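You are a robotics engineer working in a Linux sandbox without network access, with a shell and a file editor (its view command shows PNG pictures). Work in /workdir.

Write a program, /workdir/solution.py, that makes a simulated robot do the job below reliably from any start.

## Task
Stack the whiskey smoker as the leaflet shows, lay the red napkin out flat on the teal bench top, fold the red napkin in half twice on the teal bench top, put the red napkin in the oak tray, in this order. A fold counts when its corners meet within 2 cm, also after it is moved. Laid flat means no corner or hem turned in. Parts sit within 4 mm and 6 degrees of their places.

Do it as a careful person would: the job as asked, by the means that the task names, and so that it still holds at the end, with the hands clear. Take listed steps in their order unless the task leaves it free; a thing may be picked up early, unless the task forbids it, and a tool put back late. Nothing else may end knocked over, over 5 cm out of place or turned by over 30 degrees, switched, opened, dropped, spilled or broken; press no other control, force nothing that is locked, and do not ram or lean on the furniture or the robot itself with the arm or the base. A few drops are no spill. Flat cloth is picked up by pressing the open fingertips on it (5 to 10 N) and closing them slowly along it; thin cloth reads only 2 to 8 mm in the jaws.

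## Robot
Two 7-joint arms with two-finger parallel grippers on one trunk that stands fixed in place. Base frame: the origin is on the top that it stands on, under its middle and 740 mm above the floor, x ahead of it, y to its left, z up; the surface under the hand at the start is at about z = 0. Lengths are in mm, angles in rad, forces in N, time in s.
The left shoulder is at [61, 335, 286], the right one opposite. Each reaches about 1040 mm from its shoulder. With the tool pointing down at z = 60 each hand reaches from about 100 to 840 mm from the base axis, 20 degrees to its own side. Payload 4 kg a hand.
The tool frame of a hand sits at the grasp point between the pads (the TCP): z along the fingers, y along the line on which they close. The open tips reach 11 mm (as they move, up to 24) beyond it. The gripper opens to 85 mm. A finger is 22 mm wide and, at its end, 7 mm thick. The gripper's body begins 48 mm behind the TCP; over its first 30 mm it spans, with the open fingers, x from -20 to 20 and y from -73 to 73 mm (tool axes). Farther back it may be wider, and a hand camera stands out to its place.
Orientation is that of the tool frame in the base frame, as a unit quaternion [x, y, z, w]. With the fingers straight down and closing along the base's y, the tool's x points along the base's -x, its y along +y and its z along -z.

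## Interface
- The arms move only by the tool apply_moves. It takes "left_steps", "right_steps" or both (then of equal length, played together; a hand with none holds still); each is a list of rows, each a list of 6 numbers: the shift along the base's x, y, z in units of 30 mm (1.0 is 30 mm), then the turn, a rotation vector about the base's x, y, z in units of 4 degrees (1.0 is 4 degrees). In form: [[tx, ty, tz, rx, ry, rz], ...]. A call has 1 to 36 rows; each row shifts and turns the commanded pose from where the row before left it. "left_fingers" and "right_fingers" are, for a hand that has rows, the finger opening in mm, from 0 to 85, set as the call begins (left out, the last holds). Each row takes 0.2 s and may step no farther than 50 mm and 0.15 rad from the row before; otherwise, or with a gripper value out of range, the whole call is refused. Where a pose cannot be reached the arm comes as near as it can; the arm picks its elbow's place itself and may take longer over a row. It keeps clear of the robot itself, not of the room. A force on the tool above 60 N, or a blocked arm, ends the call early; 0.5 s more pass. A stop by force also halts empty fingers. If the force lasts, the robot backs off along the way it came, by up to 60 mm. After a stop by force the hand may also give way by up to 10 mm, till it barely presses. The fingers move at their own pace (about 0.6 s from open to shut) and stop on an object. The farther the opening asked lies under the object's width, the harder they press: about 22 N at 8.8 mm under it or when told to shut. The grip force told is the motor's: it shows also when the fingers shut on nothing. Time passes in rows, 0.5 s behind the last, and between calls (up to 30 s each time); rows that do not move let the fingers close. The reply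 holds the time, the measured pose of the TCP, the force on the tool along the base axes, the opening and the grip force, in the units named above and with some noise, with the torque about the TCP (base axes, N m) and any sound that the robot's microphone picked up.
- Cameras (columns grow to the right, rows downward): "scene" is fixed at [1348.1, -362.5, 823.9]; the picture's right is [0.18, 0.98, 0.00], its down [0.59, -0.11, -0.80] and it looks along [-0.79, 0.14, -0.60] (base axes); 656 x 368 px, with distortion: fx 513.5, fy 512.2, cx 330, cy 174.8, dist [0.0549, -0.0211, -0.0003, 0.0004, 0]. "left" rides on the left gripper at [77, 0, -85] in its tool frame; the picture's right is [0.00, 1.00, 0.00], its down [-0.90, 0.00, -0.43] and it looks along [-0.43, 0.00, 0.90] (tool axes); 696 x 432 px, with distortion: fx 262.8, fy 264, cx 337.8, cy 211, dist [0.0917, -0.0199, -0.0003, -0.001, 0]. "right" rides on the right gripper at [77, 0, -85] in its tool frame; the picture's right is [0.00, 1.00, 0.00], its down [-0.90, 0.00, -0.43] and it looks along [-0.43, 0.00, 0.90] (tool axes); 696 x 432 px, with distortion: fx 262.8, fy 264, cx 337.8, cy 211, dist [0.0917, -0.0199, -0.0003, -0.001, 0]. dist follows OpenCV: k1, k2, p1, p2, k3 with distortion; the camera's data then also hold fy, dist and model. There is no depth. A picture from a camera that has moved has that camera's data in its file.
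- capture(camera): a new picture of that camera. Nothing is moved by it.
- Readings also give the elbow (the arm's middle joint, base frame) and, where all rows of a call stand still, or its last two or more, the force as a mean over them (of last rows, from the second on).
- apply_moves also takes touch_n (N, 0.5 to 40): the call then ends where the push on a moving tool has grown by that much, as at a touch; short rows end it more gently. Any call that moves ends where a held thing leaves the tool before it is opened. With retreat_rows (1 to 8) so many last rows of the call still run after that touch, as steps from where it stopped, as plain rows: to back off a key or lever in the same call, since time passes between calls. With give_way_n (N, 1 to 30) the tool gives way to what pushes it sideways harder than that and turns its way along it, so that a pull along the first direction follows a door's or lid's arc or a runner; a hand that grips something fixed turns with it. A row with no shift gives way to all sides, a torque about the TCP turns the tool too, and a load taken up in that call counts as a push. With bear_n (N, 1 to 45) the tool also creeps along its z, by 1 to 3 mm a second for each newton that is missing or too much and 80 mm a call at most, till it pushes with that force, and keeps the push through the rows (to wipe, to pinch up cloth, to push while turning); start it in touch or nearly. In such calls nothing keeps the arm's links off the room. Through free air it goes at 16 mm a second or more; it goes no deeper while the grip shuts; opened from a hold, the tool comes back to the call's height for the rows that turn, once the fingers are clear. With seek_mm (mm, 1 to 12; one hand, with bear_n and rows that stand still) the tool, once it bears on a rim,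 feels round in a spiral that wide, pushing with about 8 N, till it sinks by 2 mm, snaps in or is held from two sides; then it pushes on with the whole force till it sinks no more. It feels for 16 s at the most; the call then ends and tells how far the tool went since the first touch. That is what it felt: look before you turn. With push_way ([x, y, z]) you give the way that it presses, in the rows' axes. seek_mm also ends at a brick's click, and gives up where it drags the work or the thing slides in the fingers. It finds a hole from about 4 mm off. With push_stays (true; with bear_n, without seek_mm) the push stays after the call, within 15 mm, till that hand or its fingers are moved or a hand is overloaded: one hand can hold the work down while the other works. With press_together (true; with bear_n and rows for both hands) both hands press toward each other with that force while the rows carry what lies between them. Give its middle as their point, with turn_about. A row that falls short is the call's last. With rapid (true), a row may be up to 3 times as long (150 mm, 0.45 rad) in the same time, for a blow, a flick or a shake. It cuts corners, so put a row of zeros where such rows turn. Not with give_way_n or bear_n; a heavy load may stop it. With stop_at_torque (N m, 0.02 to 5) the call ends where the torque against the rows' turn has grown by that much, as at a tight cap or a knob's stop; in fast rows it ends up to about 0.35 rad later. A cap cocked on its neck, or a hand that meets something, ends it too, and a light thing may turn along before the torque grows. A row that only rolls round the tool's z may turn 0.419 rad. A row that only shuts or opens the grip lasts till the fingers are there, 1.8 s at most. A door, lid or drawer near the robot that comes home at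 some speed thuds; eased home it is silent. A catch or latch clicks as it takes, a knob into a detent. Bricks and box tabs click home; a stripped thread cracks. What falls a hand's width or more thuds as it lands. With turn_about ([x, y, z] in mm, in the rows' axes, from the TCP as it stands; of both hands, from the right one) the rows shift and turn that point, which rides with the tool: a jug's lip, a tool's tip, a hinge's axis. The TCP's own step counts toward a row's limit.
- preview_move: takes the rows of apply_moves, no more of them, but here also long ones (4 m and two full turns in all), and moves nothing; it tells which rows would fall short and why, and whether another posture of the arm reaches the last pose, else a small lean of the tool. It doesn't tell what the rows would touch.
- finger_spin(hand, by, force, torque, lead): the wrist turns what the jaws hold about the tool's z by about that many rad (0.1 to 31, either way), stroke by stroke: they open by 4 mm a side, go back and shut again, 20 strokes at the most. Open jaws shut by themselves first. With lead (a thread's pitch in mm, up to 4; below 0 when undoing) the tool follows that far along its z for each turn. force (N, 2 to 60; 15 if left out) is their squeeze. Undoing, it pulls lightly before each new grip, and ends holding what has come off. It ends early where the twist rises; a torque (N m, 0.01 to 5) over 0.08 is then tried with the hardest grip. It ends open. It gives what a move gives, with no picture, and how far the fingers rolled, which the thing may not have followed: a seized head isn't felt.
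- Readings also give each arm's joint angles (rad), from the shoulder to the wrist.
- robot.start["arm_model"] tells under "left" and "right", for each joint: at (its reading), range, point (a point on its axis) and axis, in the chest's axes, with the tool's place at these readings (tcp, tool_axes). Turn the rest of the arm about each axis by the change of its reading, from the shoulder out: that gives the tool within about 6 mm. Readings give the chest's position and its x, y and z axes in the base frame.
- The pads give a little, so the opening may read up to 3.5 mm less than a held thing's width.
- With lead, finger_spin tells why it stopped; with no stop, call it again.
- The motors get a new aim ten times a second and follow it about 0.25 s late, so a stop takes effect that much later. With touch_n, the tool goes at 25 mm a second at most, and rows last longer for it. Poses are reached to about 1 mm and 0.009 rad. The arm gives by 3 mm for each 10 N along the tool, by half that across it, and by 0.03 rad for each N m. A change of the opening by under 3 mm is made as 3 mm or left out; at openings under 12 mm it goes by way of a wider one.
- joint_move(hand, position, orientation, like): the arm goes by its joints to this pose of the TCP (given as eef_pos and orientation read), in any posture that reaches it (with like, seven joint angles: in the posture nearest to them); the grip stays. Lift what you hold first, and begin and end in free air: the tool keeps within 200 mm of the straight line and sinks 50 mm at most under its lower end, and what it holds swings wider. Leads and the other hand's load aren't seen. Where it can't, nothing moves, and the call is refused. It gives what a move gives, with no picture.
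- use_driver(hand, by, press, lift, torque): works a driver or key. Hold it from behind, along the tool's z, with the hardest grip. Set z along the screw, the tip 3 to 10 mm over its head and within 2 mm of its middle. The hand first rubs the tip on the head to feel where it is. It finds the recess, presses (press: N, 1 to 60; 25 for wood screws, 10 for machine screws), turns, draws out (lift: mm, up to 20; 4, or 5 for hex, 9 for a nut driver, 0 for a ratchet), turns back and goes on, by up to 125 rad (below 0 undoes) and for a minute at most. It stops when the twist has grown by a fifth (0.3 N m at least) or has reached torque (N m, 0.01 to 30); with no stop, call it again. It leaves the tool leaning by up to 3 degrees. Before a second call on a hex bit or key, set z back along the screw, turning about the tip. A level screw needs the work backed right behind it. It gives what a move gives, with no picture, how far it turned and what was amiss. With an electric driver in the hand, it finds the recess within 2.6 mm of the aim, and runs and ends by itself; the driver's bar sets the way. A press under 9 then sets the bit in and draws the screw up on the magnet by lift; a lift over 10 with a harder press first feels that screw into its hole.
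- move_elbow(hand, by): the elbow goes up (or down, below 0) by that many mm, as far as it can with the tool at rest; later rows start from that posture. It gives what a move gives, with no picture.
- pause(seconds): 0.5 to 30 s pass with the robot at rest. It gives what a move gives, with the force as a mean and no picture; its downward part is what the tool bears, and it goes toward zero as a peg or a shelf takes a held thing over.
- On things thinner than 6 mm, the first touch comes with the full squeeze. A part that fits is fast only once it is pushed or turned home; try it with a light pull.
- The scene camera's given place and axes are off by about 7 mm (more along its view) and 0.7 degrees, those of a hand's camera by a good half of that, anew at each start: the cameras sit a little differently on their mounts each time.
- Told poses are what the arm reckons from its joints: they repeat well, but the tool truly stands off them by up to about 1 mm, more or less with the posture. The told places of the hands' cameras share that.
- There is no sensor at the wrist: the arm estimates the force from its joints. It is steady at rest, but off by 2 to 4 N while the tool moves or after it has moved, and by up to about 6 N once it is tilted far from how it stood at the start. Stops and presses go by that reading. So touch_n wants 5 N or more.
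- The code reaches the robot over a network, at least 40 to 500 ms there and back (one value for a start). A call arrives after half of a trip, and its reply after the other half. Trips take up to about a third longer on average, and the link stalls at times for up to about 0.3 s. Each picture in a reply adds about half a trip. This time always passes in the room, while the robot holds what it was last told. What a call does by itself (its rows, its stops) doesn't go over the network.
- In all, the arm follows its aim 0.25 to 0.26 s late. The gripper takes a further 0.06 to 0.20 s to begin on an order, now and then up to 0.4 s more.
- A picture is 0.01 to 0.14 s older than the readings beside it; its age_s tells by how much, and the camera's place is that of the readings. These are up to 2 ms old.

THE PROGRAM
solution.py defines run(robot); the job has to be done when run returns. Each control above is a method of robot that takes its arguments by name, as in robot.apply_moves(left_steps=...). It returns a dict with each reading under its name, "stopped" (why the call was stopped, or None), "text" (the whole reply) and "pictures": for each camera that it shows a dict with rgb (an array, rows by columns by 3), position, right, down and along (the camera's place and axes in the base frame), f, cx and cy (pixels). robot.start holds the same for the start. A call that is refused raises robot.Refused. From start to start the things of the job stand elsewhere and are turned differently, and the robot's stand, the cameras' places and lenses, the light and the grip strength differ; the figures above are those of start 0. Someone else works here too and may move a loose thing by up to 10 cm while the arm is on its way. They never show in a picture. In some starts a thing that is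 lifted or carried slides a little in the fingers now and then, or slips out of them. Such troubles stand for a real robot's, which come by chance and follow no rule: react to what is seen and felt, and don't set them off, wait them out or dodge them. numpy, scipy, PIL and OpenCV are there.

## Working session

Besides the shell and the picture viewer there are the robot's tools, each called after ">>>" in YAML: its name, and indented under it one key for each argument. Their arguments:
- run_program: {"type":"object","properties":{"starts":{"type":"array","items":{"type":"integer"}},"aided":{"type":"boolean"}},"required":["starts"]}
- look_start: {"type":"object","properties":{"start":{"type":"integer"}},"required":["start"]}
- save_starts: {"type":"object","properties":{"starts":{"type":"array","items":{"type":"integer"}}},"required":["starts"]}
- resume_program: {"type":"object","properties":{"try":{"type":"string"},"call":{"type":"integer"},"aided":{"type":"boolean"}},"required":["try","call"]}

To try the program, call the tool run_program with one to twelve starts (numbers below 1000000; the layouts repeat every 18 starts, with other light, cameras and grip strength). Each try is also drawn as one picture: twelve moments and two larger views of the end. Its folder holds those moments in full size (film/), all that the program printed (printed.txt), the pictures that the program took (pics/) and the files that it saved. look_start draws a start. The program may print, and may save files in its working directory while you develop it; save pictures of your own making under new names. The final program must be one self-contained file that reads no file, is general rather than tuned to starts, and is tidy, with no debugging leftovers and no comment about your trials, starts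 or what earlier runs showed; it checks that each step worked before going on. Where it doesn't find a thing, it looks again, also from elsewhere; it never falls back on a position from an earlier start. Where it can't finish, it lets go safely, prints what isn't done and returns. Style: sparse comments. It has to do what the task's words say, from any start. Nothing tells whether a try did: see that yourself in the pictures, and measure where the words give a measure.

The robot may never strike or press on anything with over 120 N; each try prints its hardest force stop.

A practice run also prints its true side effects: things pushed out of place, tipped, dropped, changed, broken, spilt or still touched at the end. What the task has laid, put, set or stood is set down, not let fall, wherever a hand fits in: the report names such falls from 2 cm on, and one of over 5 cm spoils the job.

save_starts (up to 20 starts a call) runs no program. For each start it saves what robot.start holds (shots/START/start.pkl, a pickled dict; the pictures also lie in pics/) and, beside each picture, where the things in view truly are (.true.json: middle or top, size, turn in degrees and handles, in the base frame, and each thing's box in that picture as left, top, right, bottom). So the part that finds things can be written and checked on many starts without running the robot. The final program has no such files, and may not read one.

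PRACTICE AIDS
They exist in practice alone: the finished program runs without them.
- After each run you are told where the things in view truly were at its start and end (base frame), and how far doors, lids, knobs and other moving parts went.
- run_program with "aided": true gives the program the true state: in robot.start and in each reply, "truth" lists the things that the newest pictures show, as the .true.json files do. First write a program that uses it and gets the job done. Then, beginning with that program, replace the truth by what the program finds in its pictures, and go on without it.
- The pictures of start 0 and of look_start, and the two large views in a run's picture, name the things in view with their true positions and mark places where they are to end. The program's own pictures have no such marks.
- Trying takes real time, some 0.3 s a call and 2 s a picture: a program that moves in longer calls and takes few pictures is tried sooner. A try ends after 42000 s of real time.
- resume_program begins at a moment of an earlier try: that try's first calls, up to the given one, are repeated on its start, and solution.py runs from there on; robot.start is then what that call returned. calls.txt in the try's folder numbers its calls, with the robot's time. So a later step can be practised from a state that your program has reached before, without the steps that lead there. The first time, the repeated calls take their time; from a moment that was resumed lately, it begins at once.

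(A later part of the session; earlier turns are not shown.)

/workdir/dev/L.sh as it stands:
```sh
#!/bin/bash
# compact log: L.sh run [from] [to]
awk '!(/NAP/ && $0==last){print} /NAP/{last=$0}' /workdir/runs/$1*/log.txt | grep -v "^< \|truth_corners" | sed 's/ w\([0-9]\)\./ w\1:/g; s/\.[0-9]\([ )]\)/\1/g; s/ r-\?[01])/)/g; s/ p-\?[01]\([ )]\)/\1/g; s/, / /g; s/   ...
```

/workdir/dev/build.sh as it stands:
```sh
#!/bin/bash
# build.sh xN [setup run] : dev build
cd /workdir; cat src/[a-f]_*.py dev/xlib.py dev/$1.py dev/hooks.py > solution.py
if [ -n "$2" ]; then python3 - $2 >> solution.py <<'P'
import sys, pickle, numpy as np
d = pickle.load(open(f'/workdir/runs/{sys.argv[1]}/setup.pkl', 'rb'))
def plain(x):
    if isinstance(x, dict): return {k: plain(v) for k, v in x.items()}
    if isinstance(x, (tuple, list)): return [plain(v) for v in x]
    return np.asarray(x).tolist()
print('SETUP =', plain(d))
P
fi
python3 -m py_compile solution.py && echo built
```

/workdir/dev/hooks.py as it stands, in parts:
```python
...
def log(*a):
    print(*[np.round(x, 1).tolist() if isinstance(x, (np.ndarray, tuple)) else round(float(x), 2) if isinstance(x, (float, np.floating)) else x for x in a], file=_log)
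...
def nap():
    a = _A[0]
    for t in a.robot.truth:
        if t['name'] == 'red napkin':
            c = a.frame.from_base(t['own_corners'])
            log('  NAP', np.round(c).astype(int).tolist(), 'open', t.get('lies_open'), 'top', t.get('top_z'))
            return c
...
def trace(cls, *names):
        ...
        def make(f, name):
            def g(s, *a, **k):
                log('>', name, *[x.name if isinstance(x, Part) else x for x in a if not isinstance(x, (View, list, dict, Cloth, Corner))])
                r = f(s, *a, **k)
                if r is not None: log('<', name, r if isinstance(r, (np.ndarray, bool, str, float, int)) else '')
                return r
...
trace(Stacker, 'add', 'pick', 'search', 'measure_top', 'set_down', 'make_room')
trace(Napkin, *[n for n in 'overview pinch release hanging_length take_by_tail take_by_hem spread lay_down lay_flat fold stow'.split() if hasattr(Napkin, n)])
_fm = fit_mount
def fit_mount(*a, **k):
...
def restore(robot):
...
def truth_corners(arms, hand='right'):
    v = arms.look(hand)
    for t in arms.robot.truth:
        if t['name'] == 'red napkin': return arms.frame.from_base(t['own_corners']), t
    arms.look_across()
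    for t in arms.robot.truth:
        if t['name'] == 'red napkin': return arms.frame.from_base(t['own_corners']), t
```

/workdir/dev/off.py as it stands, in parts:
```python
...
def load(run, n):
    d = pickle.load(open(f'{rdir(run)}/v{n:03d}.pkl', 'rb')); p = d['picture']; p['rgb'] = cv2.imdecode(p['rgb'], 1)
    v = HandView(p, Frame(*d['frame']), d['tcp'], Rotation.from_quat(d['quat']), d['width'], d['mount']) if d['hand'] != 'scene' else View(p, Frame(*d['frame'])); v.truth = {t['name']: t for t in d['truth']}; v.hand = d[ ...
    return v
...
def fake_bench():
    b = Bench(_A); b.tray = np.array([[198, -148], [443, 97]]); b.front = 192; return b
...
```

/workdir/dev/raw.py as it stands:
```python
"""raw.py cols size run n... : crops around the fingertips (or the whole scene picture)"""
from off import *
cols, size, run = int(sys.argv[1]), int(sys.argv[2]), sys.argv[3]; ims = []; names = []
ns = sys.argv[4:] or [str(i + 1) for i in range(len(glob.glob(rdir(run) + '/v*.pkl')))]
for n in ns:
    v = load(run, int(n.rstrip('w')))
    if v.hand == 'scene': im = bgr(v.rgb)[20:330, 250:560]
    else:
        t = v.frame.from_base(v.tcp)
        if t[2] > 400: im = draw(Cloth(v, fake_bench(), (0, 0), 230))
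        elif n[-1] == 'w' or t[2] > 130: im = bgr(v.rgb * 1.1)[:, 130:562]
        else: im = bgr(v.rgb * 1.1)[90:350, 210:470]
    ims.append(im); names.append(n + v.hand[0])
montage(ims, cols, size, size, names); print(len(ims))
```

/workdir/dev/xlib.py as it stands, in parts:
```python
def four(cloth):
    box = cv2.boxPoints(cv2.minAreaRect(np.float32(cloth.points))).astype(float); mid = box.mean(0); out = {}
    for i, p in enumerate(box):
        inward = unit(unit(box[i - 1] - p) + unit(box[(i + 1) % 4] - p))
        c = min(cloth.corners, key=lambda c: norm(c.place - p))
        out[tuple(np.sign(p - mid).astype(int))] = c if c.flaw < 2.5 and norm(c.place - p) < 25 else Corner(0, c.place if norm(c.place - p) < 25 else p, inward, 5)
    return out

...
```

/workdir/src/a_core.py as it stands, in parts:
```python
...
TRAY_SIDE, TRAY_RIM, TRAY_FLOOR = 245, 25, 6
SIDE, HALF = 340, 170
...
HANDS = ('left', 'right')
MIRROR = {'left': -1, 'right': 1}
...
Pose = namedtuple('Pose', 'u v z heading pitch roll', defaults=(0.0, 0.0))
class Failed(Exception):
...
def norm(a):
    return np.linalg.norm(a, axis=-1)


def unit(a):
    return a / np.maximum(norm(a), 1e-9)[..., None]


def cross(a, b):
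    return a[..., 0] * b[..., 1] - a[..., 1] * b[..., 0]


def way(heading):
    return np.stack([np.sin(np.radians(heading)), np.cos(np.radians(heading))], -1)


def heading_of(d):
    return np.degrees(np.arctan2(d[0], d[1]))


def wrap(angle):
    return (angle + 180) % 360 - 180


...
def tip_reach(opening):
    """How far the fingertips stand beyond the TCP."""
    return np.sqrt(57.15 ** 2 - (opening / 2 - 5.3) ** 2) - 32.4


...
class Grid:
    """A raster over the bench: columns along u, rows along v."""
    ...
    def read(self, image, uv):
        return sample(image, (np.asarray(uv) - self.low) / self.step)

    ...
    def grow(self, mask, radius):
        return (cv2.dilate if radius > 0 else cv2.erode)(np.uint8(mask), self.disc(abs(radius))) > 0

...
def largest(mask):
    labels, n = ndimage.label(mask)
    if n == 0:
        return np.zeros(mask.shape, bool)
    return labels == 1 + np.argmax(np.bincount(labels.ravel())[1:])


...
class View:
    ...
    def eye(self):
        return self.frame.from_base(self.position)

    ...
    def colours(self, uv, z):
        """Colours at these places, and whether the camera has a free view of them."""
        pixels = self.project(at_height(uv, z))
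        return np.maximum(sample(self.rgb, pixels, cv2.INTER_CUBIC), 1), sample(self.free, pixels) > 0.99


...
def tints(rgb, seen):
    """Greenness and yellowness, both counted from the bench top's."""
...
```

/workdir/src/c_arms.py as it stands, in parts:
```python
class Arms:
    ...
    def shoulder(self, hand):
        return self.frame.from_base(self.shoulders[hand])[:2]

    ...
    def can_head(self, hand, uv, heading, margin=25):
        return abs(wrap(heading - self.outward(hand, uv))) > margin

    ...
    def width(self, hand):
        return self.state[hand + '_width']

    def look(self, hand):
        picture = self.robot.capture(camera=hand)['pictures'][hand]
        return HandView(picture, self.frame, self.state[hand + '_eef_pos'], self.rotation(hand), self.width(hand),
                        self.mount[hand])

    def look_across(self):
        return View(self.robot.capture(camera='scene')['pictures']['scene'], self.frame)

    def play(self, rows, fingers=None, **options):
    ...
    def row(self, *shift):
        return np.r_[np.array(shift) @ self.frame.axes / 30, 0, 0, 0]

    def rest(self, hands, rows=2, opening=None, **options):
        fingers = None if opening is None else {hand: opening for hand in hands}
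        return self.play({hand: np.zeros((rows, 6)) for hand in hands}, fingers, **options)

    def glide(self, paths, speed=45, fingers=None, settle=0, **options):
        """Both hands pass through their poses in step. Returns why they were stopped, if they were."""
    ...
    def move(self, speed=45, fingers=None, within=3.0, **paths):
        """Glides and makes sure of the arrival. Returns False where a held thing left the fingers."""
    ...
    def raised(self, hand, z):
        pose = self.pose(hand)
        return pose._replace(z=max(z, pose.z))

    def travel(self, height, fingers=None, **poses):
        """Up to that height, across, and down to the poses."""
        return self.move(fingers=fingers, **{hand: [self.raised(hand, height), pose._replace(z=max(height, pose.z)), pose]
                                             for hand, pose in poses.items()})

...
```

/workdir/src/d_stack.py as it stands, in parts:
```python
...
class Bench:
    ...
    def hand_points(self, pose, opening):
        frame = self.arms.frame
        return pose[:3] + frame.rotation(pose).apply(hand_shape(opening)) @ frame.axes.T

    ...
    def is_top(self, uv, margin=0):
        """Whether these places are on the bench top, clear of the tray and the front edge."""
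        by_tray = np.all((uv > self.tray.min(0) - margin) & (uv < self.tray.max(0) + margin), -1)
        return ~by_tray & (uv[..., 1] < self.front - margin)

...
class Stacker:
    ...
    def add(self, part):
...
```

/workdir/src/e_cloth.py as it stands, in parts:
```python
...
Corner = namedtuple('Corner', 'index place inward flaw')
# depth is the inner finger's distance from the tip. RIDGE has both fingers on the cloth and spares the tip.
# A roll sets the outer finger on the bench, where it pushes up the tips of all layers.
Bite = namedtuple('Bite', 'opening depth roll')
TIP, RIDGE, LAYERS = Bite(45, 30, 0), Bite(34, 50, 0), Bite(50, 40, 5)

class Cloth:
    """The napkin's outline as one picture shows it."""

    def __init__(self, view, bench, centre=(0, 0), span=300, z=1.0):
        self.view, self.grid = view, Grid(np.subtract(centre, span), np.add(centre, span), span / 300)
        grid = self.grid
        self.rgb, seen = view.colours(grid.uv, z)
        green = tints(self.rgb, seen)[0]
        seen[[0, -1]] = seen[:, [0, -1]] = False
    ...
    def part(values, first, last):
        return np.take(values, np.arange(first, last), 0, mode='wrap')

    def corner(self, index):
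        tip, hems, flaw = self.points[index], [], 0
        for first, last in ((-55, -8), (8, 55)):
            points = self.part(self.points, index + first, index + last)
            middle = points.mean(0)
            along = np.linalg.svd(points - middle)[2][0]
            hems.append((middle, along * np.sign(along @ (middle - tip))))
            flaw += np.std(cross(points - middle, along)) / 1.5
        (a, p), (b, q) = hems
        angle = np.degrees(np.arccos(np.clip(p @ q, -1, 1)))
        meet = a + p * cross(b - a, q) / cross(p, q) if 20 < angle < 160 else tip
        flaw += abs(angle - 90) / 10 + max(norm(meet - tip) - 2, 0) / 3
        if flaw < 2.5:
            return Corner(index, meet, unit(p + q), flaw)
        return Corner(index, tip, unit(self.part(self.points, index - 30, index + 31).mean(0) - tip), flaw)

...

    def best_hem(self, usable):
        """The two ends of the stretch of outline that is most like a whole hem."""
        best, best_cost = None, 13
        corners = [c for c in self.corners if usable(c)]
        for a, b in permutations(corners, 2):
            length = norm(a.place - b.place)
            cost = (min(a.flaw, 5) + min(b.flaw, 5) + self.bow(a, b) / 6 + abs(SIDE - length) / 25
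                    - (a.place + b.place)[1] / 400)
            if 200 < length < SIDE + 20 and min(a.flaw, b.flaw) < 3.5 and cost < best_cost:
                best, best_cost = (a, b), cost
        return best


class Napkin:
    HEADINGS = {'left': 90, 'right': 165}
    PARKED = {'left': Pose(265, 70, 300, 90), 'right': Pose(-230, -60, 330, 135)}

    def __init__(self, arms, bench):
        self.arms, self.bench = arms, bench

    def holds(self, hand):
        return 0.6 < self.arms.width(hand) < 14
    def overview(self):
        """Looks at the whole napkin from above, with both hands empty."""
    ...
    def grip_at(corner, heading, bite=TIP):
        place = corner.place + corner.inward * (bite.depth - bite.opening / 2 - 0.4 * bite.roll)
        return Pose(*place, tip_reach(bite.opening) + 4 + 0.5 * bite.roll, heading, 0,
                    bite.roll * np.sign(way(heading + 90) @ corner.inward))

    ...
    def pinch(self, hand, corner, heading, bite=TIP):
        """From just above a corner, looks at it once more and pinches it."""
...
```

```bash
cd /workdir/dev; ./L.sh 033 | grep -v "w29\|w30\|w[3-8][0-9] g0 Fz-*[01] "
```

```text
> overview
 r1  cloth v001 area 0.48 whole 1 (163 12 f1) (147 169 f2) (-179 156 f1) (-178 -9 f1)
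  NAP [[-182 156 1] [-170 146 2] [133 156 25] [143 170 1]] open 0.51 top 25.0
> pinch left 135 [50 40 5]
 l2  cloth v002 area 0.11 whole 0 (147 175 f1)
 #6 t215 l(137 163 23 h134 r5) w50 g1 Fz6 B 
 #7 t216 l(120 146 25 h134 r5) w5:3 g2 Fz6  
 #8 t217 l(120 146 25 h134 r5) w2:0 g26 Fz3  
 #9 t218 l(120 145 44 h134 p-12) w2:0 g25 Fz-2  
  NAP [[-180 156 1] [-168 146 2] [122 142 41] [125 141 20]] open 0 top 41.0
 #11 t219 r(153 20 94 h45 r-5) w50 g0 Fz-2  
> pinch right 45 [50 40 5]
 r4  cloth v004 area 0.11 whole 0 (160 6 f0)
 #14 t222 r(149 15 23 h49 r-5) w50 g1 Fz5 B 
 #15 t224 r(131 31 24 h49 r-5) w4:1 g0 Fz5  
 #16 t225 r(131 31 24 h49 r-5) w2:0 g26 Fz3  
  NAP [[-180 156 1] [-168 146 2] [122 142 41] [125 141 20]] open 0.47 top 41.0
 #18 t226 l(95 146 90 h135 p-6) w2:0 g25 Fz-1 r(95 29 90 h45 p-6) w2:0 g26 Fz0  
 l6 r7  NAP [[-180 156 1] [-168 146 2] [97 144 87] [98 144 66]] open 0.44 top 87.0
 #21 t230 l(165 108 354 h135 p-6) w2:0 g25 Fz-0 r(165 -8 354 h45 p-6) w2:0 g26 Fz-0  
 s8  NAP [[176 128 29] [159 124 43] [167 106 351] [168 106 330]] open 0.07 top 351.0
 #23 t233 l(-85 108 159 h135 p-6) w2:0 g26 Fz-0 r(-85 -8 159 h45 p-6) w2:0 g26 Fz0  
 l9 r10  NAP [[123 121 1] [94 117 2] [-84 105 157] [-83 105 136]] open 0.35 top 157.0
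 #26 t236 l(-38 112 159 h135 p-6) w2:0 g26 Fz-1 r(-36 -4 160 h45 p-6) w2:0 g26 Fz-0  
 l11  cloth v011 area 0.06 whole 0 (122 124 f6) (86 136 f8)
  NAP [[123 121 1] [94 117 2] [-37 110 156] [-35 110 135]] open 0 top 156.0
 r12  cloth v012 area 0.06 whole 0 (122 -31 f3)
  NAP [[123 121 1] [94 117 2] [-36 110 156] [-35 109 135]] open 0 top 156.0
targets [122.0 123.6] [122.0 -30.8]
 #29 t238 l(33 108 114 h135 p-6) w2:0 g26 Fz-1 r(32 -8 114 h45 p-6) w2:0 g26 Fz-0  
 l13  cloth v013 area 0.04 whole 0 (123 124 f5) (87 136 f8)
  NAP [[123 121 1] [94 117 2] [35 105 111] [36 105 90]] open 0.28 top 111.0
 r14  cloth v014 area 0.04 whole 0 (121 -31 f4)
  NAP [[123 121 1] [94 117 2] [34 106 111] [36 106 90]] open 0.28 top 111.0
targets [123.0 123.9] [121.3 -30.6]
 #32 t241 l(97 109 34 h135 p-6) w2:0 g26 Fz1 r(96 -7 33 h45 p-6) w2:0 g26 Fz1  
 l15 r16  NAP [[123 123 5] [95 118 1] [99 106 31] [100 106 10]] open 0.26 top 31.0
 l17 r18> overview
 r19  cloth v019 area 0.24 whole 1 (124 -34 f1) (124 119 f4) (89 132 f9) (-37 136 f1) (-41 -37 f0)
  NAP [[123 123 1] [96 118 2] [115 118 28] [112 116 3]] open 0.26 top 28.0
> pinch left 135 [56 45 7]
 l20  cloth v020 area 0.13 whole 0 (124 126 f4) (87 138 f8)
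 #44 t256 l(114 115 23 h132 r7) w56 g1 Fz4 B 
 #45 t258 l(94 93 26 h131 r7) w5:3 g4 Fz3  
 #46 t259 l(94 94 26 h131 r7) w5:3 g3 Fz2  
  NAP [[94 92 3] [82 103 1] [96 96 37] [91 96 11]] open 0.23 top 37.0
 #48 t261 l(80 79 79 h131) w2:7 g26 Fz-0  
  NAP [[82 79 56] [91 111 10] [81 78 92] [78 81 64]] open 0.24 top 92.0
 #50 t269 l(358 -96 289 h-95) w2:7 g26 Fz-2  
 #51 t271 l(415 -118 289 h-135) w2:7 g26 Fz0  
 s23  NAP [[418 -116 266] [512 -177 40] [411 -123 302] [420 -114 275]] open 0.14 top 302.0
 #53 t279 l(344 -49 161 h123) w2:7 g26 Fz-1  
 #54 t283 l(263 31 43 h225) w2:7 g25 Fz0  
  NAP [[263 29 20] [281 -178 24] [265 31 56] [265 32 29]] open 0 top 73.0
  NAP [[246 31 25] [281 -178 25] [214 46 7] [246 38 28]] open 0.23 top 57.0
```

```bash
cd /workdir/dev; python3 raw.py 4 300 033_start37 3 6 7 9 11 12 17 19 20 21 22 26w && echo ok
```

```text
12
ok
```

View /workdir/view/a.png

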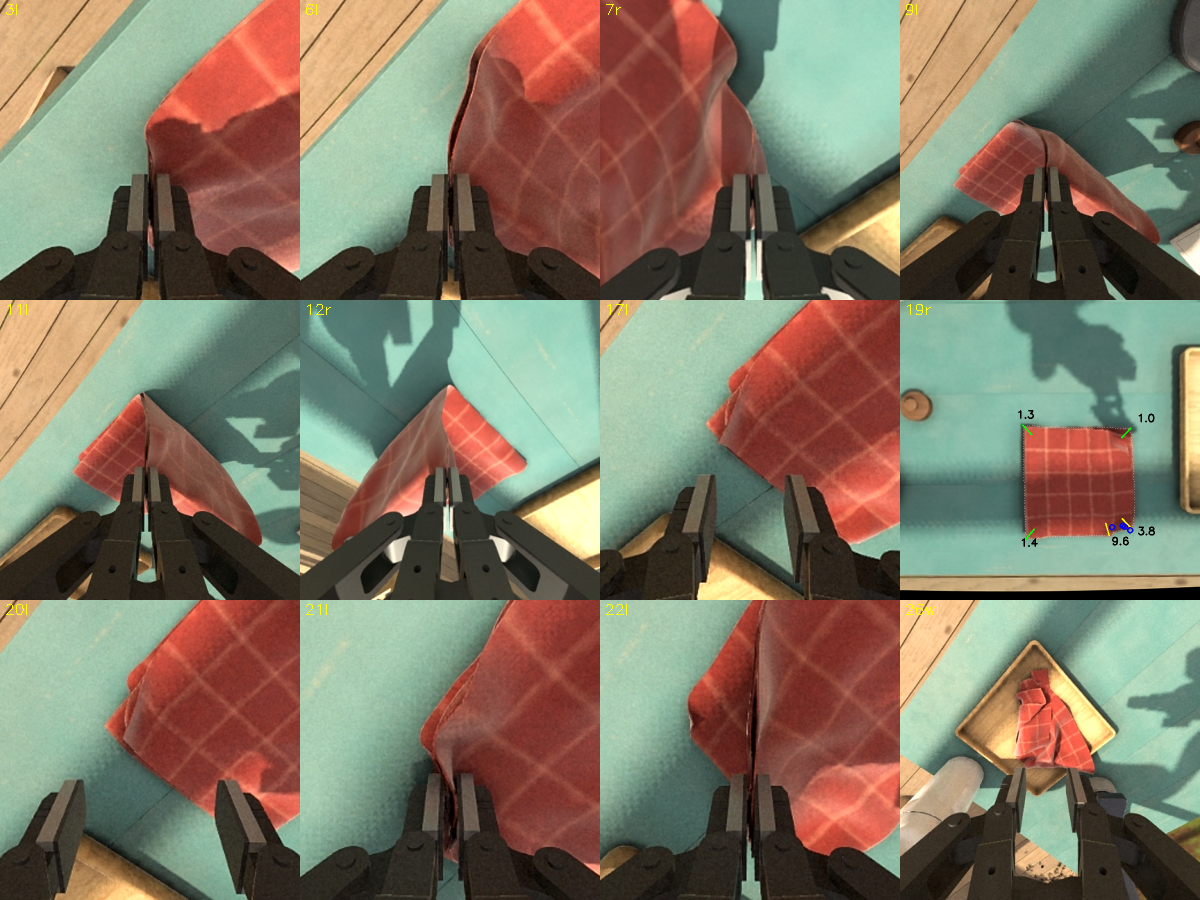

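```bash
cd /workdir; cat > dev/x10.py <<'P'
def show(arms, hand, tag):
    p = arms.pose(hand); arms.move(**{hand: p._replace(z=70, roll=0)}, within=8); c = truth_corners(arms, hand)[0]
    log('RES', tag, np.round(c).astype(int).tolist()); return c
def near(C, p): return C[np.argmin(norm(C[:, :2] - p))]
def press(arms, hand, at, h, force, rows, start=None):
    if start is None: arms.move(**{hand: Pose(*at, 50, h)}, fingers={hand: 0}); arms.move(**{hand: Pose(*at, 27, h)}, speed=8)
    else: arms.move(**{hand: [Pose(*start, 60, h), Pose(*start, 28, h), Pose(*at, 28, h)]}, fingers={hand: 0}, speed=12)
    arms.rest([hand], rows, bear_n=force)
def run(robot):
    arms, bench = restore(robot); n = Napkin(arms, bench)
    k = four(n.overview())
    c = k[-1, 1]
    arms.travel(150, {'right': 45}, right=n.grip_at(c, 45)._replace(z=95)); n.pinch('right', c, 45, TIP)
    p = arms.pose('right'); arms.move(right=p._replace(z=60), within=8); arms.move(right=p._replace(z=34)); arms.rest(['right'], 1, 30)
    C = show(arms, 'right', 'pinched'); arms.state = robot.pause(seconds=8); C = show(arms, 'right', 'waited')
    t = near(C, c.place)[:2]
    press(arms, 'right', t + c.inward * 8, 45, 12, 2); C = show(arms, 'right', 'pressed 12N')
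    t = near(C, c.place)[:2]
    press(arms, 'right', t + c.inward * 10, 45, 30, 25); C = show(arms, 'right', 'pressed 30N long')
    arms.travel(150, right=n.PARKED['right'])
    i = unit(np.array([-1, 1.])); t = near(C, (151, -155))[:2]
    arms.travel(150, left=Pose(*t, 80, 45)); show(arms, 'left', 'before')
    press(arms, 'left', t + i * 2, 45, 12, 2, start=t + i * 25); C = show(arms, 'left', 'swept 12N')
    t = near(C, (151, -155))[:2]
    press(arms, 'left', t + i * 3, 45, 30, 25); C = show(arms, 'left', 'pressed 30N long')
    c = Corner(0, np.array([165 - 48, 165.]), np.array([0, -1.]), 0)
    for bite in (Bite(45, 36, 0),):
        pose = n.grip_at(c, 90, bite); arms.travel(110, {'left': 45}, left=pose); arms.rest(['left'], 2, bear_n=8)
        f = arms.row(*c.inward * bite.opening / 4, 1.2)
        arms.play({'left': [f, f, arms.row(0, 0, 1.5)]}, {'left': 4}); arms.play({'left': [arms.row(0, 0, 1), arms.row(0, 0, 0)]}, {'left': 0})
        arms.look('left'); p = arms.pose('left'); arms.move(left=p._replace(z=100, v=p.v - 30), within=8); arms.look('left'); nap()
        arms.move(left=p._replace(z=34), speed=20); arms.rest(['left'], 1, 30); show(arms, 'left', 'hem')
    n.overview()
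P
dev/build.sh x10 023_start37
```

```text
built
```

>>> resume_program:
  try: "023_start37"
  call: 83
  aided: true

```text
start 37: the program ran to its end; ended at 235 s after 54 calls; force stops 0; side effects: none; picture: runs/034_start37/film.png
truly, at the start (base frame, mm): slate coaster middle [656.0, -227.0, 9.0], turned 155.0 degrees; tasting glass middle [729.0, -394.0, 33.0], turned 121.0 degrees; smoker chimney middle [650.0, -440.0, 18.0], turned 133.0 degrees; chip basket middle [570.0, -326.0, 12.0], turned 152.0 degrees; smoker lid middle [516.0, -246.0, 16.0], turned 134.0 degrees; red napkin middle [398.0, -69.0, 21.0], its own corners [[453.0, -134.0, 1.0], [340.0, -124.0, 1.0], [337.0, 47.0, 1.0], [497.0, -27.0, 1.0]], 31% lying open; teal bench top top [318.0, -177.0, 0.0], turned 135.0 degrees; leaflet middle [406.0, -484.0, 133.0], turned 150.0 degrees
truly, at the end (base frame, mm): slate coaster middle [656.0, -227.0, 9.0], turned 155.0 degrees; tasting glass middle [729.0, -394.0, 33.0], turned 121.0 degrees; smoker chimney middle [650.0, -440.0, 18.0], turned 133.0 degrees; chip basket middle [570.0, -326.0, 12.0], turned 152.0 degrees; smoker lid middle [516.0, -246.0, 16.0], turned 134.0 degrees; red napkin middle [415.0, -54.0, 3.0], its own corners [[416.0, -287.0, 1.0], [625.0, -35.0, 1.0], [421.0, 168.0, 14.0], [202.0, -52.0, 10.0]], 91% lying open; teal bench top top [318.0, -177.0, 0.0], turned 135.0 degrees; tray top [173.0, 152.0, 6.0], turned 135.0 degrees; oak tray middle [173.0, 152.0, 13.0], turned 135.0 degrees
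```

```bash
cd /workdir/dev; ./L.sh 034 | grep  "RES\|NAP\|B\|bear\|w[0-9]:[0-9] g2" | grep -v "w0:0 g[12][0-9] Fz-*[01] "; python3 raw.py 4 300 034_start37 3 4 5 6 7 8 9 10 11 12 13 && echo ok
```

```text
  NAP [[-164 -168 1] [-172 160 1] [161 164 6] [151 -155 10]] open 0.99 top 10.0
 #6 t168 r(-165 155 22 h44) w45 g1 Fz5 B 
 #8 t171 r(-148 139 24 h44) w1:5 g26 Fz1  
 #9 t172 r(-148 139 60 h44) w1:5 g26 Fz0  
 #10 t173 r(-147 140 33 h44) w1:5 g26 Fz0  
RES pinched [[-164 -168 1] [-161 151 1] [162 164 6] [151 -155 10]]
RES waited [[-164 -168 1] [-161 151 1] [162 164 6] [151 -155 10]]
 #19 t188 r(-155 147 24 h45) w0:0 g22 Fz10 {'bear_n': 12} 
RES pressed 12N [[-164 -168 1] [-165 155 1] [162 164 6] [151 -155 10]]
 #24 t198 r(-159 153 24 h45) w0:0 g21 Fz30 {'bear_n': 30} 
RES pressed 30N long [[-164 -168 1] [-167 158 1] [162 164 6] [151 -155 10]]
RES before [[-164 -168 1] [-167 158 1] [162 164 6] [151 -155 10]]
 #33 t210 l(148 -153 24 h45) w0:0 g19 Fz16 {'bear_n': 12} 
RES swept 12N [[-164 -168 1] [-167 158 1] [162 164 6] [153 -158 11]]
 #38 t219 l(150 -156 24 h45) w0:0 g19 Fz31 {'bear_n': 30} 
RES pressed 30N long [[-164 -168 1] [-167 158 1] [162 164 6] [152 -155 10]]
 #43 t225 l(117 151 22 h90) w46 g0 Fz6 B 
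 #45 t227 l(118 129 25 h90) w2:0 g26 Fz0  
 l10 #47 t228 l(118 98 100 h90) w2:0 g26 Fz-2  
 l11  NAP [[-163 -166 1] [-131 160 1] [122 98 109] [155 -151 10]] open 0.85 top 109.0
 #49 t230 l(117 129 33 h90) w2:0 g26 Fz0  
RES hem [[-163 -166 1] [-133 160 1] [155 159 15] [155 -151 10]]
  NAP [[-163 -166 1] [-133 160 1] [155 159 14] [155 -151 10]] open 0.91 top 30.0
11
ok
```

View /workdir/view/a.png

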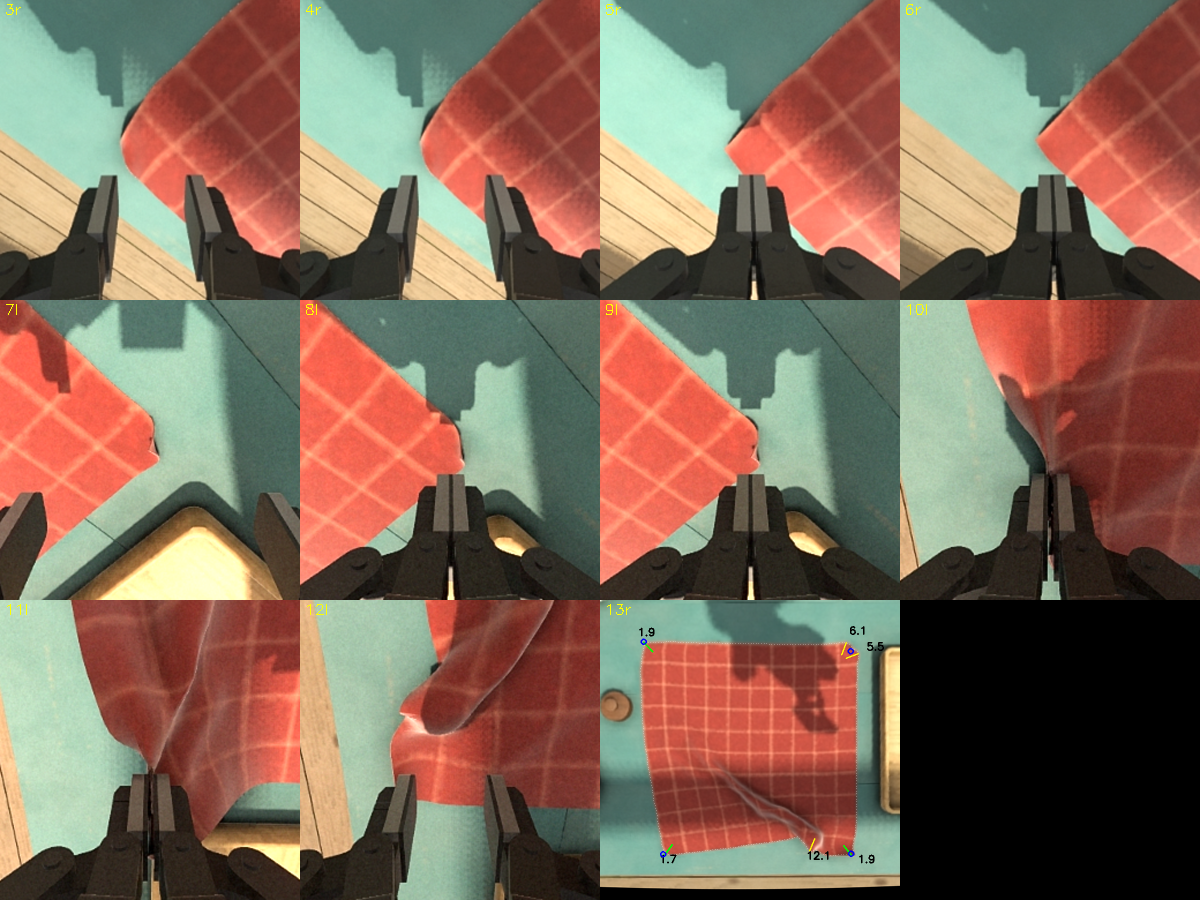

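```bash
cd /workdir; cp -r src dev/src_old1; python3 - <<'P'
s = open('src/e_cloth.py').read()
i = s.index("class Napkin:")
cloth = s[:i].rstrip('\n') + '\n'
a, b = cloth.index("    def corner(self, index)"), cloth.index("    def best_hem")
cloth = cloth[:a] + '''    def hems(self, index, near, far):
        """Fits a line to the outline on either side: where they meet, their directions, and how rough they are."""
        tip, lines, rough = self.points[index], [], 0
        for first, last in ((-far, -near), (near, far)):
            points = self.part(self.points, index + first, index + last)
            middle = points.mean(0)
            along = np.linalg.svd(points - middle)[2][0]
            lines.append((middle, along * np.sign(along @ (middle - tip))))
            rough += np.std(cross(points - middle, along))
        (a, p), (b, q) = lines
        return (a + p * cross(b - a, q) / cross(p, q) if abs(p @ q) < 0.94 else tip), p, q, rough

    def corner(self, index):
        tip = self.points[index]
        meet, p, q, rough = self.hems(index, 8, 55)
        angle = np.degrees(np.arccos(np.clip(p @ q, -1, 1)))
        flaw = rough / 1.5 + abs(angle - 90) / 10 + max(norm(meet - tip) - 2, 0) / 3
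        if flaw < 2.5:
            return Corner(index, meet + unit(p + q) * max(norm(meet - tip) - 2, 0), unit(p + q), flaw)
        return Corner(index, tip, unit(self.part(self.points, index - 30, index + 31).mean(0) - tip), flaw)

    def bow(self, a, b):
        """How far the outline from corner a to corner b strays from a straight line."""
        points = self.part(self.points, a.index, a.index + (b.index - a.index) % len(self.points))
        trim = min(20, len(points) // 3)
        return np.abs(cross(points[trim:len(points) - trim] - a.place, unit(b.place - a.place))).max()

    def rectangle(self, long, short, slack):
        """If the outline is a rectangle of that size, its corners, each with the mm that its tip lacks as flaw."""
        if not self.whole:
            return None
        corners = []
        for index in np.sort(cdist(cv2.boxPoints(cv2.minAreaRect(np.float32(self.points))), self.points).argmin(1)):
            meet, p, q, _ = self.hems(index, 22, 85)
            corners.append(Corner(index, meet, unit(p + q), norm(self.points - meet).min()))
        sides = list(zip(corners, corners[1:] + corners[:1]))
        lengths = np.sort([norm(a.place - b.place) for a, b in sides])
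        if np.abs(lengths - [short, short, long, long]).max() < slack and max(self.bow(a, b) for a, b in sides) < slack:
            return corners
        return None

''' + cloth[b:]
cloth = cloth[:cloth.index("# depth is the inner")] + "\n\n" + cloth[cloth.index("class Cloth:"):]
open('src/e_cloth.py', 'w').write(cloth)
P
cat > src/f_napkin.py <<'P'


# depth is the inner finger's distance from the tip. A roll sets the outer finger on the bench,
# where it pushes up the tips of all layers.
Bite = namedtuple('Bite', 'opening depth roll')
BITES = {1: Bite(45, 30, 0), 2: Bite(48, 36, 5), 4: Bite(54, 42, 7)}
TIPS = tip_reach(0)


class Napkin:
    """Finding, pinching and letting go of the napkin."""
    PARKED = {'left': Pose(265, 70, 300, 90), 'right': Pose(-230, -60, 330, 135)}

    def __init__(self, arms, bench):
        self.arms, self.bench = arms, bench

    def holds(self, hand):
        return 0.6 < self.arms.width(hand) < 14

    def overview(self):
        """Looks at the whole napkin from above, with both hands empty."""
        arms, centre = self.arms, np.zeros(2)
        for attempt in range(5):
            pose = Pose(np.clip(centre[0], -250, 90), np.clip(centre[1], -150, 130) - 60, 430 + 15 * attempt, 180, 10)
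            arms.travel(200, dict(left=85, right=85), left=self.PARKED['left'], right=pose)
            cloth = Cloth(arms.look('right'), self.bench, centre)
            if cloth.whole:
                break
            centre = cloth.middle if cloth.area > 600 else 200 * way(90 + 120 * attempt)
        if cloth.area < 5000:
            raise Failed('the napkin was not found')
        return cloth

    def usable(self, corner):
        return self.bench.is_top(corner.place, 8) and self.bench.is_top(corner.place - 16 * corner.inward, 6)

    @staticmethod
    def grip_at(corner, heading, bite=BITES[1]):
        place = corner.place + corner.inward * (bite.depth - bite.opening / 2 - 0.4 * bite.roll)
        return Pose(*place, tip_reach(bite.opening) + 4 + 0.5 * bite.roll, heading, 0,
                    bite.roll * np.sign(way(heading + 90) @ corner.inward))

    def headings(self, corners, wished):
        """For each hand the heading that shuts along its corner's diagonal and leaves room for both."""
        arms, options = self.arms, []
        for hand, corner in corners.items():
            headings = heading_of(corner.inward) + np.array([90, 270, 65, 115, 245, 295])
            options.append([(self.grip_at(corner, h), 12 * (i > 1))
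                            for i, h in enumerate(headings) if arms.can_head(hand, corner.place, h, 30)])

        def cost(choice):
            poses = dict(zip(corners, (pose for pose, _ in choice)))
            both = {hand: poses.get(hand) or arms.pose(hand) for hand in HANDS}
            room = min(self.bench.room(pose, 45) for pose in poses.values())
            apart = cdist(*(self.bench.hand_points(pose, 45) for pose in both.values())).min()
            return (sum(askew for _, askew in choice) + 5 * max(10 - room, 0) + 3 * max(45 - apart, 0)
                    + sum(abs(wrap(pose.heading - wished[hand])) for hand, pose in poses.items()) / 18)

        return {hand: pose.heading for hand, (pose, _) in zip(corners, min(product(*options), key=cost))}

    def pinch(self, hand, corner, heading, bite=BITES[1]):
        """From just above a corner, looks at it once more and pinches it. Returns the corner as it was found."""
        arms = self.arms
        for attempt in range(3):
            cloth = Cloth(arms.look(hand), self.bench, corner.place, 120)
            near = [c for c in cloth.corners if norm(c.place - corner.place) < 35 and c.inward @ corner.inward > 0.5]
            if near:
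                found = min(near, key=lambda c: norm(c.place - corner.place) + 3 * min(c.flaw, 5))
                if found.flaw > 2.5 > corner.flaw:
                    found = found._replace(inward=corner.inward)
                heading -= np.clip(np.degrees(np.arcsin(cross(corner.inward, found.inward))), -15, 15)
                corner = found
            elif cloth.grid.read(cloth.mask, corner.place + 18 * corner.inward) < 0.5:
                return None
            pose = self.grip_at(corner._replace(place=corner.place + 4 * attempt * corner.inward), heading, bite)
            arms.move(**{hand: [pose._replace(z=pose.z + 25), pose]}, speed=30)
            arms.rest([hand], 2, bear_n=8)
            # The hand follows the outer finger, so that the inner one stays put and the napkin does not slide.
            rise = TIPS - tip_reach(bite.opening) - bite.opening / 2 * np.sin(np.radians(bite.roll))
            follow = arms.row(*corner.inward * bite.opening / 4, rise / 2)
            arms.play({hand: [follow, follow, arms.row(0, 0, 1)]}, {hand: 4})
            arms.play({hand: [arms.row(0, 0, 1), arms.row(0, 0, 0)]}, {hand: 0})
            if self.holds(hand):
                return corner
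            arms.move(**{hand: [arms.raised(hand, 50), pose._replace(z=95)]})
            arms.rest([hand], 1, bite.opening)
        return None

    def take(self, corners, wished):
        """Pinches these corners, one hand after the other."""
        headings = self.headings(corners, wished)
        self.arms.travel(190, {hand: BITES[1].opening for hand in corners},
                         **{hand: self.grip_at(c, headings[hand])._replace(z=95) for hand, c in corners.items()})
        return all(self.pinch(hand, corner, headings[hand]) is not None for hand, corner in corners.items())

    def release(self, hands):
        arms = self.arms
        arms.rest(hands, 1, 32)
        arms.move(**{hand: arms.raised(hand, 110) for hand in hands}, speed=30)

    def iron(self, strokes, stations, floor):
        """Shut fingers pass through stations of (distance along the stroke, height of their tips over the floor)."""
        arms = self.arms
        arms.glide({hand: [Pose(*(start[:2] + outward * along), floor + height + TIPS, *start[3:]) for along, height in stations]
                    for hand, (start, outward) in strokes.items()}, 14, {hand: 0 for hand in strokes})
        arms.move(**{hand: arms.raised(hand, 110) for hand in strokes})

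    def release_tips(self, outwards, depth=30, floor=0):
        """Lets go of pinched tips and presses out the hump that the pinch has left in them."""
        arms = self.arms
        strokes = {hand: (arms.pose(hand), outward) for hand, outward in outwards.items()}
        arms.rest(outwards, 1, 32)
        arms.glide({hand: [start._replace(z=floor + 62)] for hand, (start, _) in strokes.items()})
        hump, tip = 0.31 * depth, 0.62 * depth
        self.iron(strokes, [(-12, 37), (-12, 36), (-12, 15), (hump, 15), (hump, -2), (hump, -2.5), (hump, 9), (tip, 9),
                            (tip, -2), (tip, -2.5), (tip, 9)], floor)


class Spreader(Napkin):
    HEADINGS = {'left': 90, 'right': 165}

    def hanging_length(self, hand):
        view, top = self.arms.look_across(), self.arms.pose(hand)
        grid = Grid((-150, -30), (150, top.z), 3.0)
        across = way(heading_of(view.eye[:2] - top[:2]) + 90)
        rgb, seen = view.colours(top[:2] + grid.uv[..., :1] * across, grid.uv[..., 1])
        cloth = largest(grid.grow(grid.grow(seen & (tints(rgb, seen)[0] < -0.38), -3), 6))
        return np.clip(top.z - grid.uv[cloth][:, 1].min(initial=top.z), 260, 500)

    def take_by_tail(self, cloth, attempt):
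        """Hangs the napkin from one hand. Its lowest point is a corner: lays that out for the other hand."""
        arms = self.arms
        toward = way(70 + 137 * attempt)
        corners = [c for c in cloth.corners if self.usable(c) and norm(c.place - arms.shoulder('left')) < 720]
        if not corners:
            raise Failed('no part of the napkin is within reach')
        arms.travel(200, right=self.PARKED['right'])
        if not self.take({'left': max(corners, key=lambda c: (c.place - cloth.middle) @ toward)}, self.HEADINGS):
            return None
        up = arms.pose('left')._replace(u=cloth.middle[0], v=cloth.middle[1], z=300)
        if not arms.move(left=[up, Pose(-60, 20, 530, 180)]):
            return None
        arms.rest(['left'], 3)
        length = self.hanging_length('left')
        low = max(60, length - 290)
        end = Pose(-105 + length - low, 20, low, 180)
        if not arms.move(left=[Pose(-150, 20, min(length + 30, 530), 180), end], speed=30):
            return None
        arms.move(right=Pose(-150, 0, 260, 135, 5))
        tail = Cloth(arms.look('right'), self.bench, (-100, 20), 200)
        corners = [c for c in tail.corners if self.usable(c)]
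        if not corners:
            return None
        corner = max(corners, key=lambda c: norm(c.place - end[:2]))
        if length > 455:
            # Held by two opposite corners it would double up, so the second grip goes on a hem.
            index = max((corner.index - 80, corner.index + 80), key=lambda i: -tail.part(tail.points, i, i + 1)[0, 0])
            a, place, b = tail.part(tail.points, index - 15, index + 16)[::15]
            corner = Corner(index, place, way(heading_of(b - a) - 90), 9)
        return min(length - 90, SIDE) if self.take({'right': corner}, self.HEADINGS) else None

    def take_by_hem(self, a, b):
        """Takes both ends of a hem, with the hands turned so that the corners will not be twisted."""
        right, left = sorted((a, b), key=lambda c: c.place @ (1, 0.6))
        turn = 90 - heading_of(left.place - right.place)
        flips = 90 * (cross(left.place - right.place, left.inward + right.inward) < 0)
        wished = {'left': 45 - turn + flips, 'right': 135 - turn - flips}
        return norm(a.place - b.place) - 45 if self.take({'left': left, 'right': right}, wished) else None

    def carry(self, stations, speed=40):
        """Both hands abreast through stations of (half their distance, v, z, turn toward the diagonals)."""
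        return self.arms.move(speed=speed, **{hand: [Pose(-MIRROR[hand] * half, v, z, 90 + MIRROR[hand] * turn)
                                                     for half, v, z, turn in stations] for hand in HANDS})

    def spread(self, span):
        """Pulls the held napkin taut and draws it up over the bench's front edge."""
        arms, front = self.arms, self.bench.front
        if not (arms.move(**{hand: arms.raised(hand, 100) for hand in HANDS}) and self.carry([(span / 2, 60, 390, 0)])):
            return False
        arms.glide({hand: [Pose(-MIRROR[hand] * (span / 2 + 80), 60, 390, 90)] for hand in HANDS}, 5, touch_n=6)
        half = min((arms.pose('left').u - arms.pose('right').u) / 2 - 4, HALF)
        if not (all(map(self.holds, HANDS)) and self.carry([
                (half, front + 50, 390, 0), (half, front + 50, 150, 0), (half, front - 20, 70, 0),
                (half, -half + 20, 55, 45), (half, -half, 34, 45)])):
            return False
        if abs(half - 147) < 10:
            self.release_tips({hand: unit(np.array([-MIRROR[hand], -1.0])) for hand in HANDS})
        return True

    def lay_down(self):
        """Lowers whatever the hands still hold onto the bench."""
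        arms = self.arms
        held = [hand for hand in HANDS if self.holds(hand)]
        if held:
            paths = {}
            for hand in held:
                pose = arms.pose(hand)
                u = -MIRROR[hand] * (120 if len(held) == 2 else 60)
                if pose.z > 60:
                    paths[hand] = [pose._replace(z=max(pose.z, 150)), Pose(u, 20, max(pose.z, 150), 90), Pose(u, -100, 45, 90)]
            if paths:
                arms.move(**{hand: paths.get(hand, arms.pose(hand) if hand in held else self.PARKED[hand]) for hand in HANDS})
            self.release(held)

    def smooth(self, corner):
        """Strokes a tip that stands up outward and presses it down."""
        hand = 'left' if corner.place[0] > 0 else 'right'
        other = HANDS[hand == 'left']
        self.arms.travel(200, **{other: self.PARKED[other]})
        start = Pose(*corner.place, 95, self.headings({hand: corner}, self.HEADINGS)[hand])
        self.arms.travel(190, {hand: 0}, **{hand: start})
        self.iron({hand: (start, -corner.inward)}, [(-corner.flaw - 24, 30), (-corner.flaw - 24, 5), (-7, 5), (-7, -2),
                                                    (-7, -2.5), (-7, 9)], 0)

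    def lay_flat(self):
        """Returns the corners of the flat napkin."""
        best, idle, smoothed = 0, 0, False
        for attempt in range(16):
            cloth = self.overview()
            corners = cloth.rectangle(SIDE, SIDE, 12)
            if corners and all(map(self.usable, corners)):
                blunt = [c for c in corners if c.flaw > 7]
                if not blunt:
                    return corners
                if not smoothed and max(c.flaw for c in blunt) < 28:
                    for corner in blunt:
                        self.smooth(corner)
                    smoothed = True
                    continue
            idle = 0 if cloth.area > min(1.05 * best, 0.85 * SIDE ** 2) else idle + 1
            best, smoothed = max(best, cloth.area), False
            hem = cloth.best_hem(self.usable) if idle < 2 else None
            if hem is None:
                best = 0
            span = self.take_by_hem(*hem) if hem else self.take_by_tail(cloth, attempt)
            if span:
                self.spread(span)
            self.lay_down()
        raise Failed('the napkin could not be laid flat')
P
cat > src/g_fold.py <<'P'


# The end that lies toward is lifted till the napkin hangs, its lower half is laid out along the stations of lay
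# (distance along toward, z), and the held end is brought back onto that half, which should end at end.
Fold = namedtuple('Fold', 'layers toward across middle turn lean lay end size')
FOLDS = (Fold(1, np.array([0., 1]), np.array([1., 0]), 0, 45, 0,
              ((120, 370), (232, 370), (232, 190), (172, 120), (-100, 120)), 145, (SIDE, HALF)),
         Fold(2, np.array([1., 0]), np.array([0., 1]), 40, 0, -6,
              ((60, 360), (165, 355), (145, 325), (-20, 170), (-85, 160)), 120, (HALF, HALF)))
DIAGONALS = {'left': 135, 'right': 45}


class Folder(Napkin):
    def lift_layers(self, hand, corner, heading, layers):
        """Pinches a corner and makes sure that no layer stays behind on the bench."""
        arms = self.arms
        for extra in (0, 2, -1.5):
            bite = BITES[layers]._replace(roll=BITES[layers].roll + extra)
            corner = self.pinch(hand, corner, heading, bite)
            if corner is None:
                return False
            held = arms.pose(hand)._replace(roll=0)
            if not arms.move(**{hand: Pose(*(held[:2] + 32 * corner.inward), 85, held.heading)}, speed=25, within=8):
                return False
            strip = (corner.place + np.arange(10, 42, 2)[:, None, None] * corner.inward
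                     + np.arange(-8, 9, 2)[:, None] * way(held.heading))
            cloth = Cloth(arms.look(hand), self.bench, corner.place, 120)
            complete = cloth.grid.read(cloth.mask, strip).mean() < 0.15
            if not arms.move(**{hand: held._replace(z=45 if complete else 34)}, speed=25):
                return False
            if complete:
                return True
            self.release_tips({hand: -corner.inward}, bite.depth, layers)
            arms.move(**{hand: self.grip_at(corner, heading, bite)._replace(z=95)}, fingers={hand: bite.opening})
        return False

    def take_end(self, fold, corners):
        arms, bite = self.arms, BITES[fold.layers]
        ends = {hand: max(corners, key=lambda c: c.place @ (fold.toward - MIRROR[hand] * fold.across)) for hand in HANDS}
        ends = {hand: c._replace(place=c.place + c.inward * c.flaw, flaw=1) for hand, c in ends.items()}
        headings = {hand: DIAGONALS[hand] + wrap(2 * (heading_of(c.inward) + 90 - DIAGONALS[hand])) / 2
                    for hand, c in ends.items()}
        if not all(self.usable(c) and arms.can_head(hand, c.place, headings[hand], 20) for hand, c in ends.items()):
            return False
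        above = {hand: self.grip_at(c, headings[hand], bite)._replace(z=95) for hand, c in ends.items()}
        arms.travel(190, {hand: bite.opening for hand in HANDS},
                    left=above['left'], right=above['right']._replace(pitch=2 * fold.lean))
        if fold.layers == 1:
            return all(self.pinch(hand, c, headings[hand]) is not None for hand, c in ends.items())
        return (self.lift_layers('left', ends['left'], headings['left'], fold.layers)
                and arms.move(left=arms.pose('left')._replace(pitch=2 * fold.lean), right=above['right'])
                and self.pinch('right', ends['right'], headings['right'], bite) is not None)

    def fold(self, fold, corners):
        """Returns whether the hands kept hold to the end."""
        arms, toward, across = self.arms, fold.toward, fold.across
        if not self.take_end(fold, corners):
            return False
        depth = BITES[fold.layers].depth
        left, right = (np.array(arms.pose(hand)[:2]) for hand in HANDS)
        half, start = norm(left - right) / 2 + 1, (left + right) / 2

        def carry(stations, speed):
            """Stations are (middle between the hands, direction from right to left, z, share of the turn)."""
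            return arms.move(speed=speed, **{hand: [
                Pose(*(middle - MIRROR[hand] * half * line), z, DIAGONALS[hand] + MIRROR[hand] * fold.turn * share, fold.lean)
                for middle, line, z, share in stations] for hand in HANDS})

        line = unit(left - right)
        if not carry([(start - 15 * toward, line, 70, 0), (start - 100 * toward, across, 260, 1)]
                     + [(s * toward + fold.middle * across, across, z, 1) for s, z in fold.lay], 35):
            return False
        inset = depth / np.sqrt(2)
        outwards = {hand: unit(toward - MIRROR[hand] * across) for hand in HANDS}
        targets = {hand: fold.end * toward + (fold.middle - MIRROR[hand] * (half + inset)) * across for hand in HANDS}

        def station(height, slack):
            """Where the hands let the cloth hang in a chain line that neither drags nor piles up."""
            line = unit(targets['left'] - targets['right'])
            lag = np.sqrt(height ** 2 + 50 * height) - 25 * np.arccosh(1 + height / 25)
            middle = (targets['left'] + targets['right']) / 2 - unit(toward - line * (toward @ line)) * (inset - 3 + lag + slack)
            return middle, line, height + TIPS, np.clip((height - 40) / 90, 0, 1)

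        seen = set()
        for height, slack in ((135, 30), (90, 10)):
            if not carry([station(height, slack)], 25):
                return False
            for hand in HANDS:
                cloth = Cloth(arms.look(hand), self.bench, targets[hand], 90)
                near = [c.place for c in cloth.corners if c.inward @ outwards[hand] < -0.85 and norm(c.place - targets[hand]) < 70]
                if near:
                    targets[hand] = max(near, key=lambda place: place @ outwards[hand])
                    seen.add(hand)
        if not carry([station(height, 0) for height in (65, 35, 18, 9 + fold.layers)], 25):
            return False
        self.release_tips(outwards, depth, 2 * fold.layers - 1)
        return len(seen) == 2

    def stow(self, corners):
        """Carries the folded napkin by its four tips and trails it into the tray along a diagonal."""
        arms, bite = self.arms, BITES[4]
        corner = max(corners, key=lambda c: c.place.sum())
        corner = corner._replace(place=corner.place + corner.inward * corner.flaw, flaw=1)
        heading = heading_of(corner.inward) - 90
        arms.travel(190, {'left': bite.opening}, left=self.grip_at(corner, heading, bite)._replace(z=95), right=self.PARKED['right'])
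        if not self.lift_layers('left', corner, heading, 4):
            return False
        held, centre, outward = arms.pose('left'), self.bench.tray.mean(0), way(315)
        path = [Pose(*(held[:2] + along * corner.inward), z, held.heading) for along, z in ((30, 90), (110, 220), (110, 270))]
        path += [Pose(*(centre + along * outward), z, 45) for along, z in ((-110, 270), (-105, 225), (0, 130), (60, 65), (80, 44))]
        if not arms.move(left=path, speed=25):
            return False
        self.release_tips({'left': outward}, bite.depth, TRAY_FLOOR + 3)
        return True
P
cat > dev/x11.py <<'P'
def run(robot):
    arms, bench = restore(robot); n = Folder(arms, bench); s = Spreader(arms, bench)
    k = n.overview().rectangle(SIDE, SIDE, 20); log('box', [(np.round(c.place), round(c.flaw)) for c in k])
    for c in k:
        if c.flaw > 7: s.smooth(c)
    k = n.overview().rectangle(SIDE, SIDE, 20); log('box', [(np.round(c.place), round(c.flaw)) for c in k])
    for f in FOLDS:
        log('fold', n.fold(f, k))
        for h in HANDS: arms.look(h)
        k = n.overview().rectangle(*f.size, 25); log('box', [(np.round(c.place), round(c.flaw)) for c in k])
    log('stow', n.stow(k)); arms.look('left')
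    arms.move(left=Pose(250, 40, 300, 90)); truth_corners(arms, 'left'); nap()
P
sed -i 's/\[a-f\]_/[a-z]_/' dev/build.sh dev/off.py
python3 - <<'P'
s = open('/workdir/dev/hooks.py').read()
a = s.index("trace(Napkin"); b = s.index("_fm = fit_mount")
s = s[:a] + """trace(Napkin, 'overview', 'pinch', 'release')
trace(Spreader, 'hanging_length', 'take_by_tail', 'take_by_hem', 'spread', 'lay_down', 'lay_flat', 'smooth')
trace(Folder, 'lift_layers', 'fold', 'stow')
""" + s[b:]
s = s.replace("(View, list, dict, Cloth, Corner)", "(View, list, dict, Cloth, Corner, Fold)")
open('/workdir/dev/hooks.py', 'w').write(s)
P
echo "" > dev/xlib.py; dev/build.sh x11 023_start37; cd dev; python3 - <<'P'
from off import *
b = fake_bench()
for run, n, size in (('034_start37', 1, (340, 340)), ('028_start37', 19, (340, 170)), ('033_start37', 19, (170, 170))):
    k = Cloth(load(run, n), b).rectangle(*size, 25)
    print([(np.round(c.place).tolist(), round(c.flaw, 1)) for c in k])
P
```

```text
built
[([162.0, -169.0], np.float64(11.4)), ([165.0, 165.0], np.float64(2.9)), ([-166.0, 158.0], np.float64(0.1)), ([-170.0, -169.0], np.float64(8.9))]
[([163.0, 11.0], np.float64(3.4)), ([147.0, 172.0], np.float64(5.7)), ([-182.0, 157.0], np.float64(6.6)), ([-176.0, -9.0], np.float64(2.2))]
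[([124.0, -34.0], np.float64(3.3)), ([131.0, 127.0], np.float64(10.1)), ([-38.0, 134.0], np.float64(2.2)), ([-42.0, -36.0], np.float64(2.3))]
```

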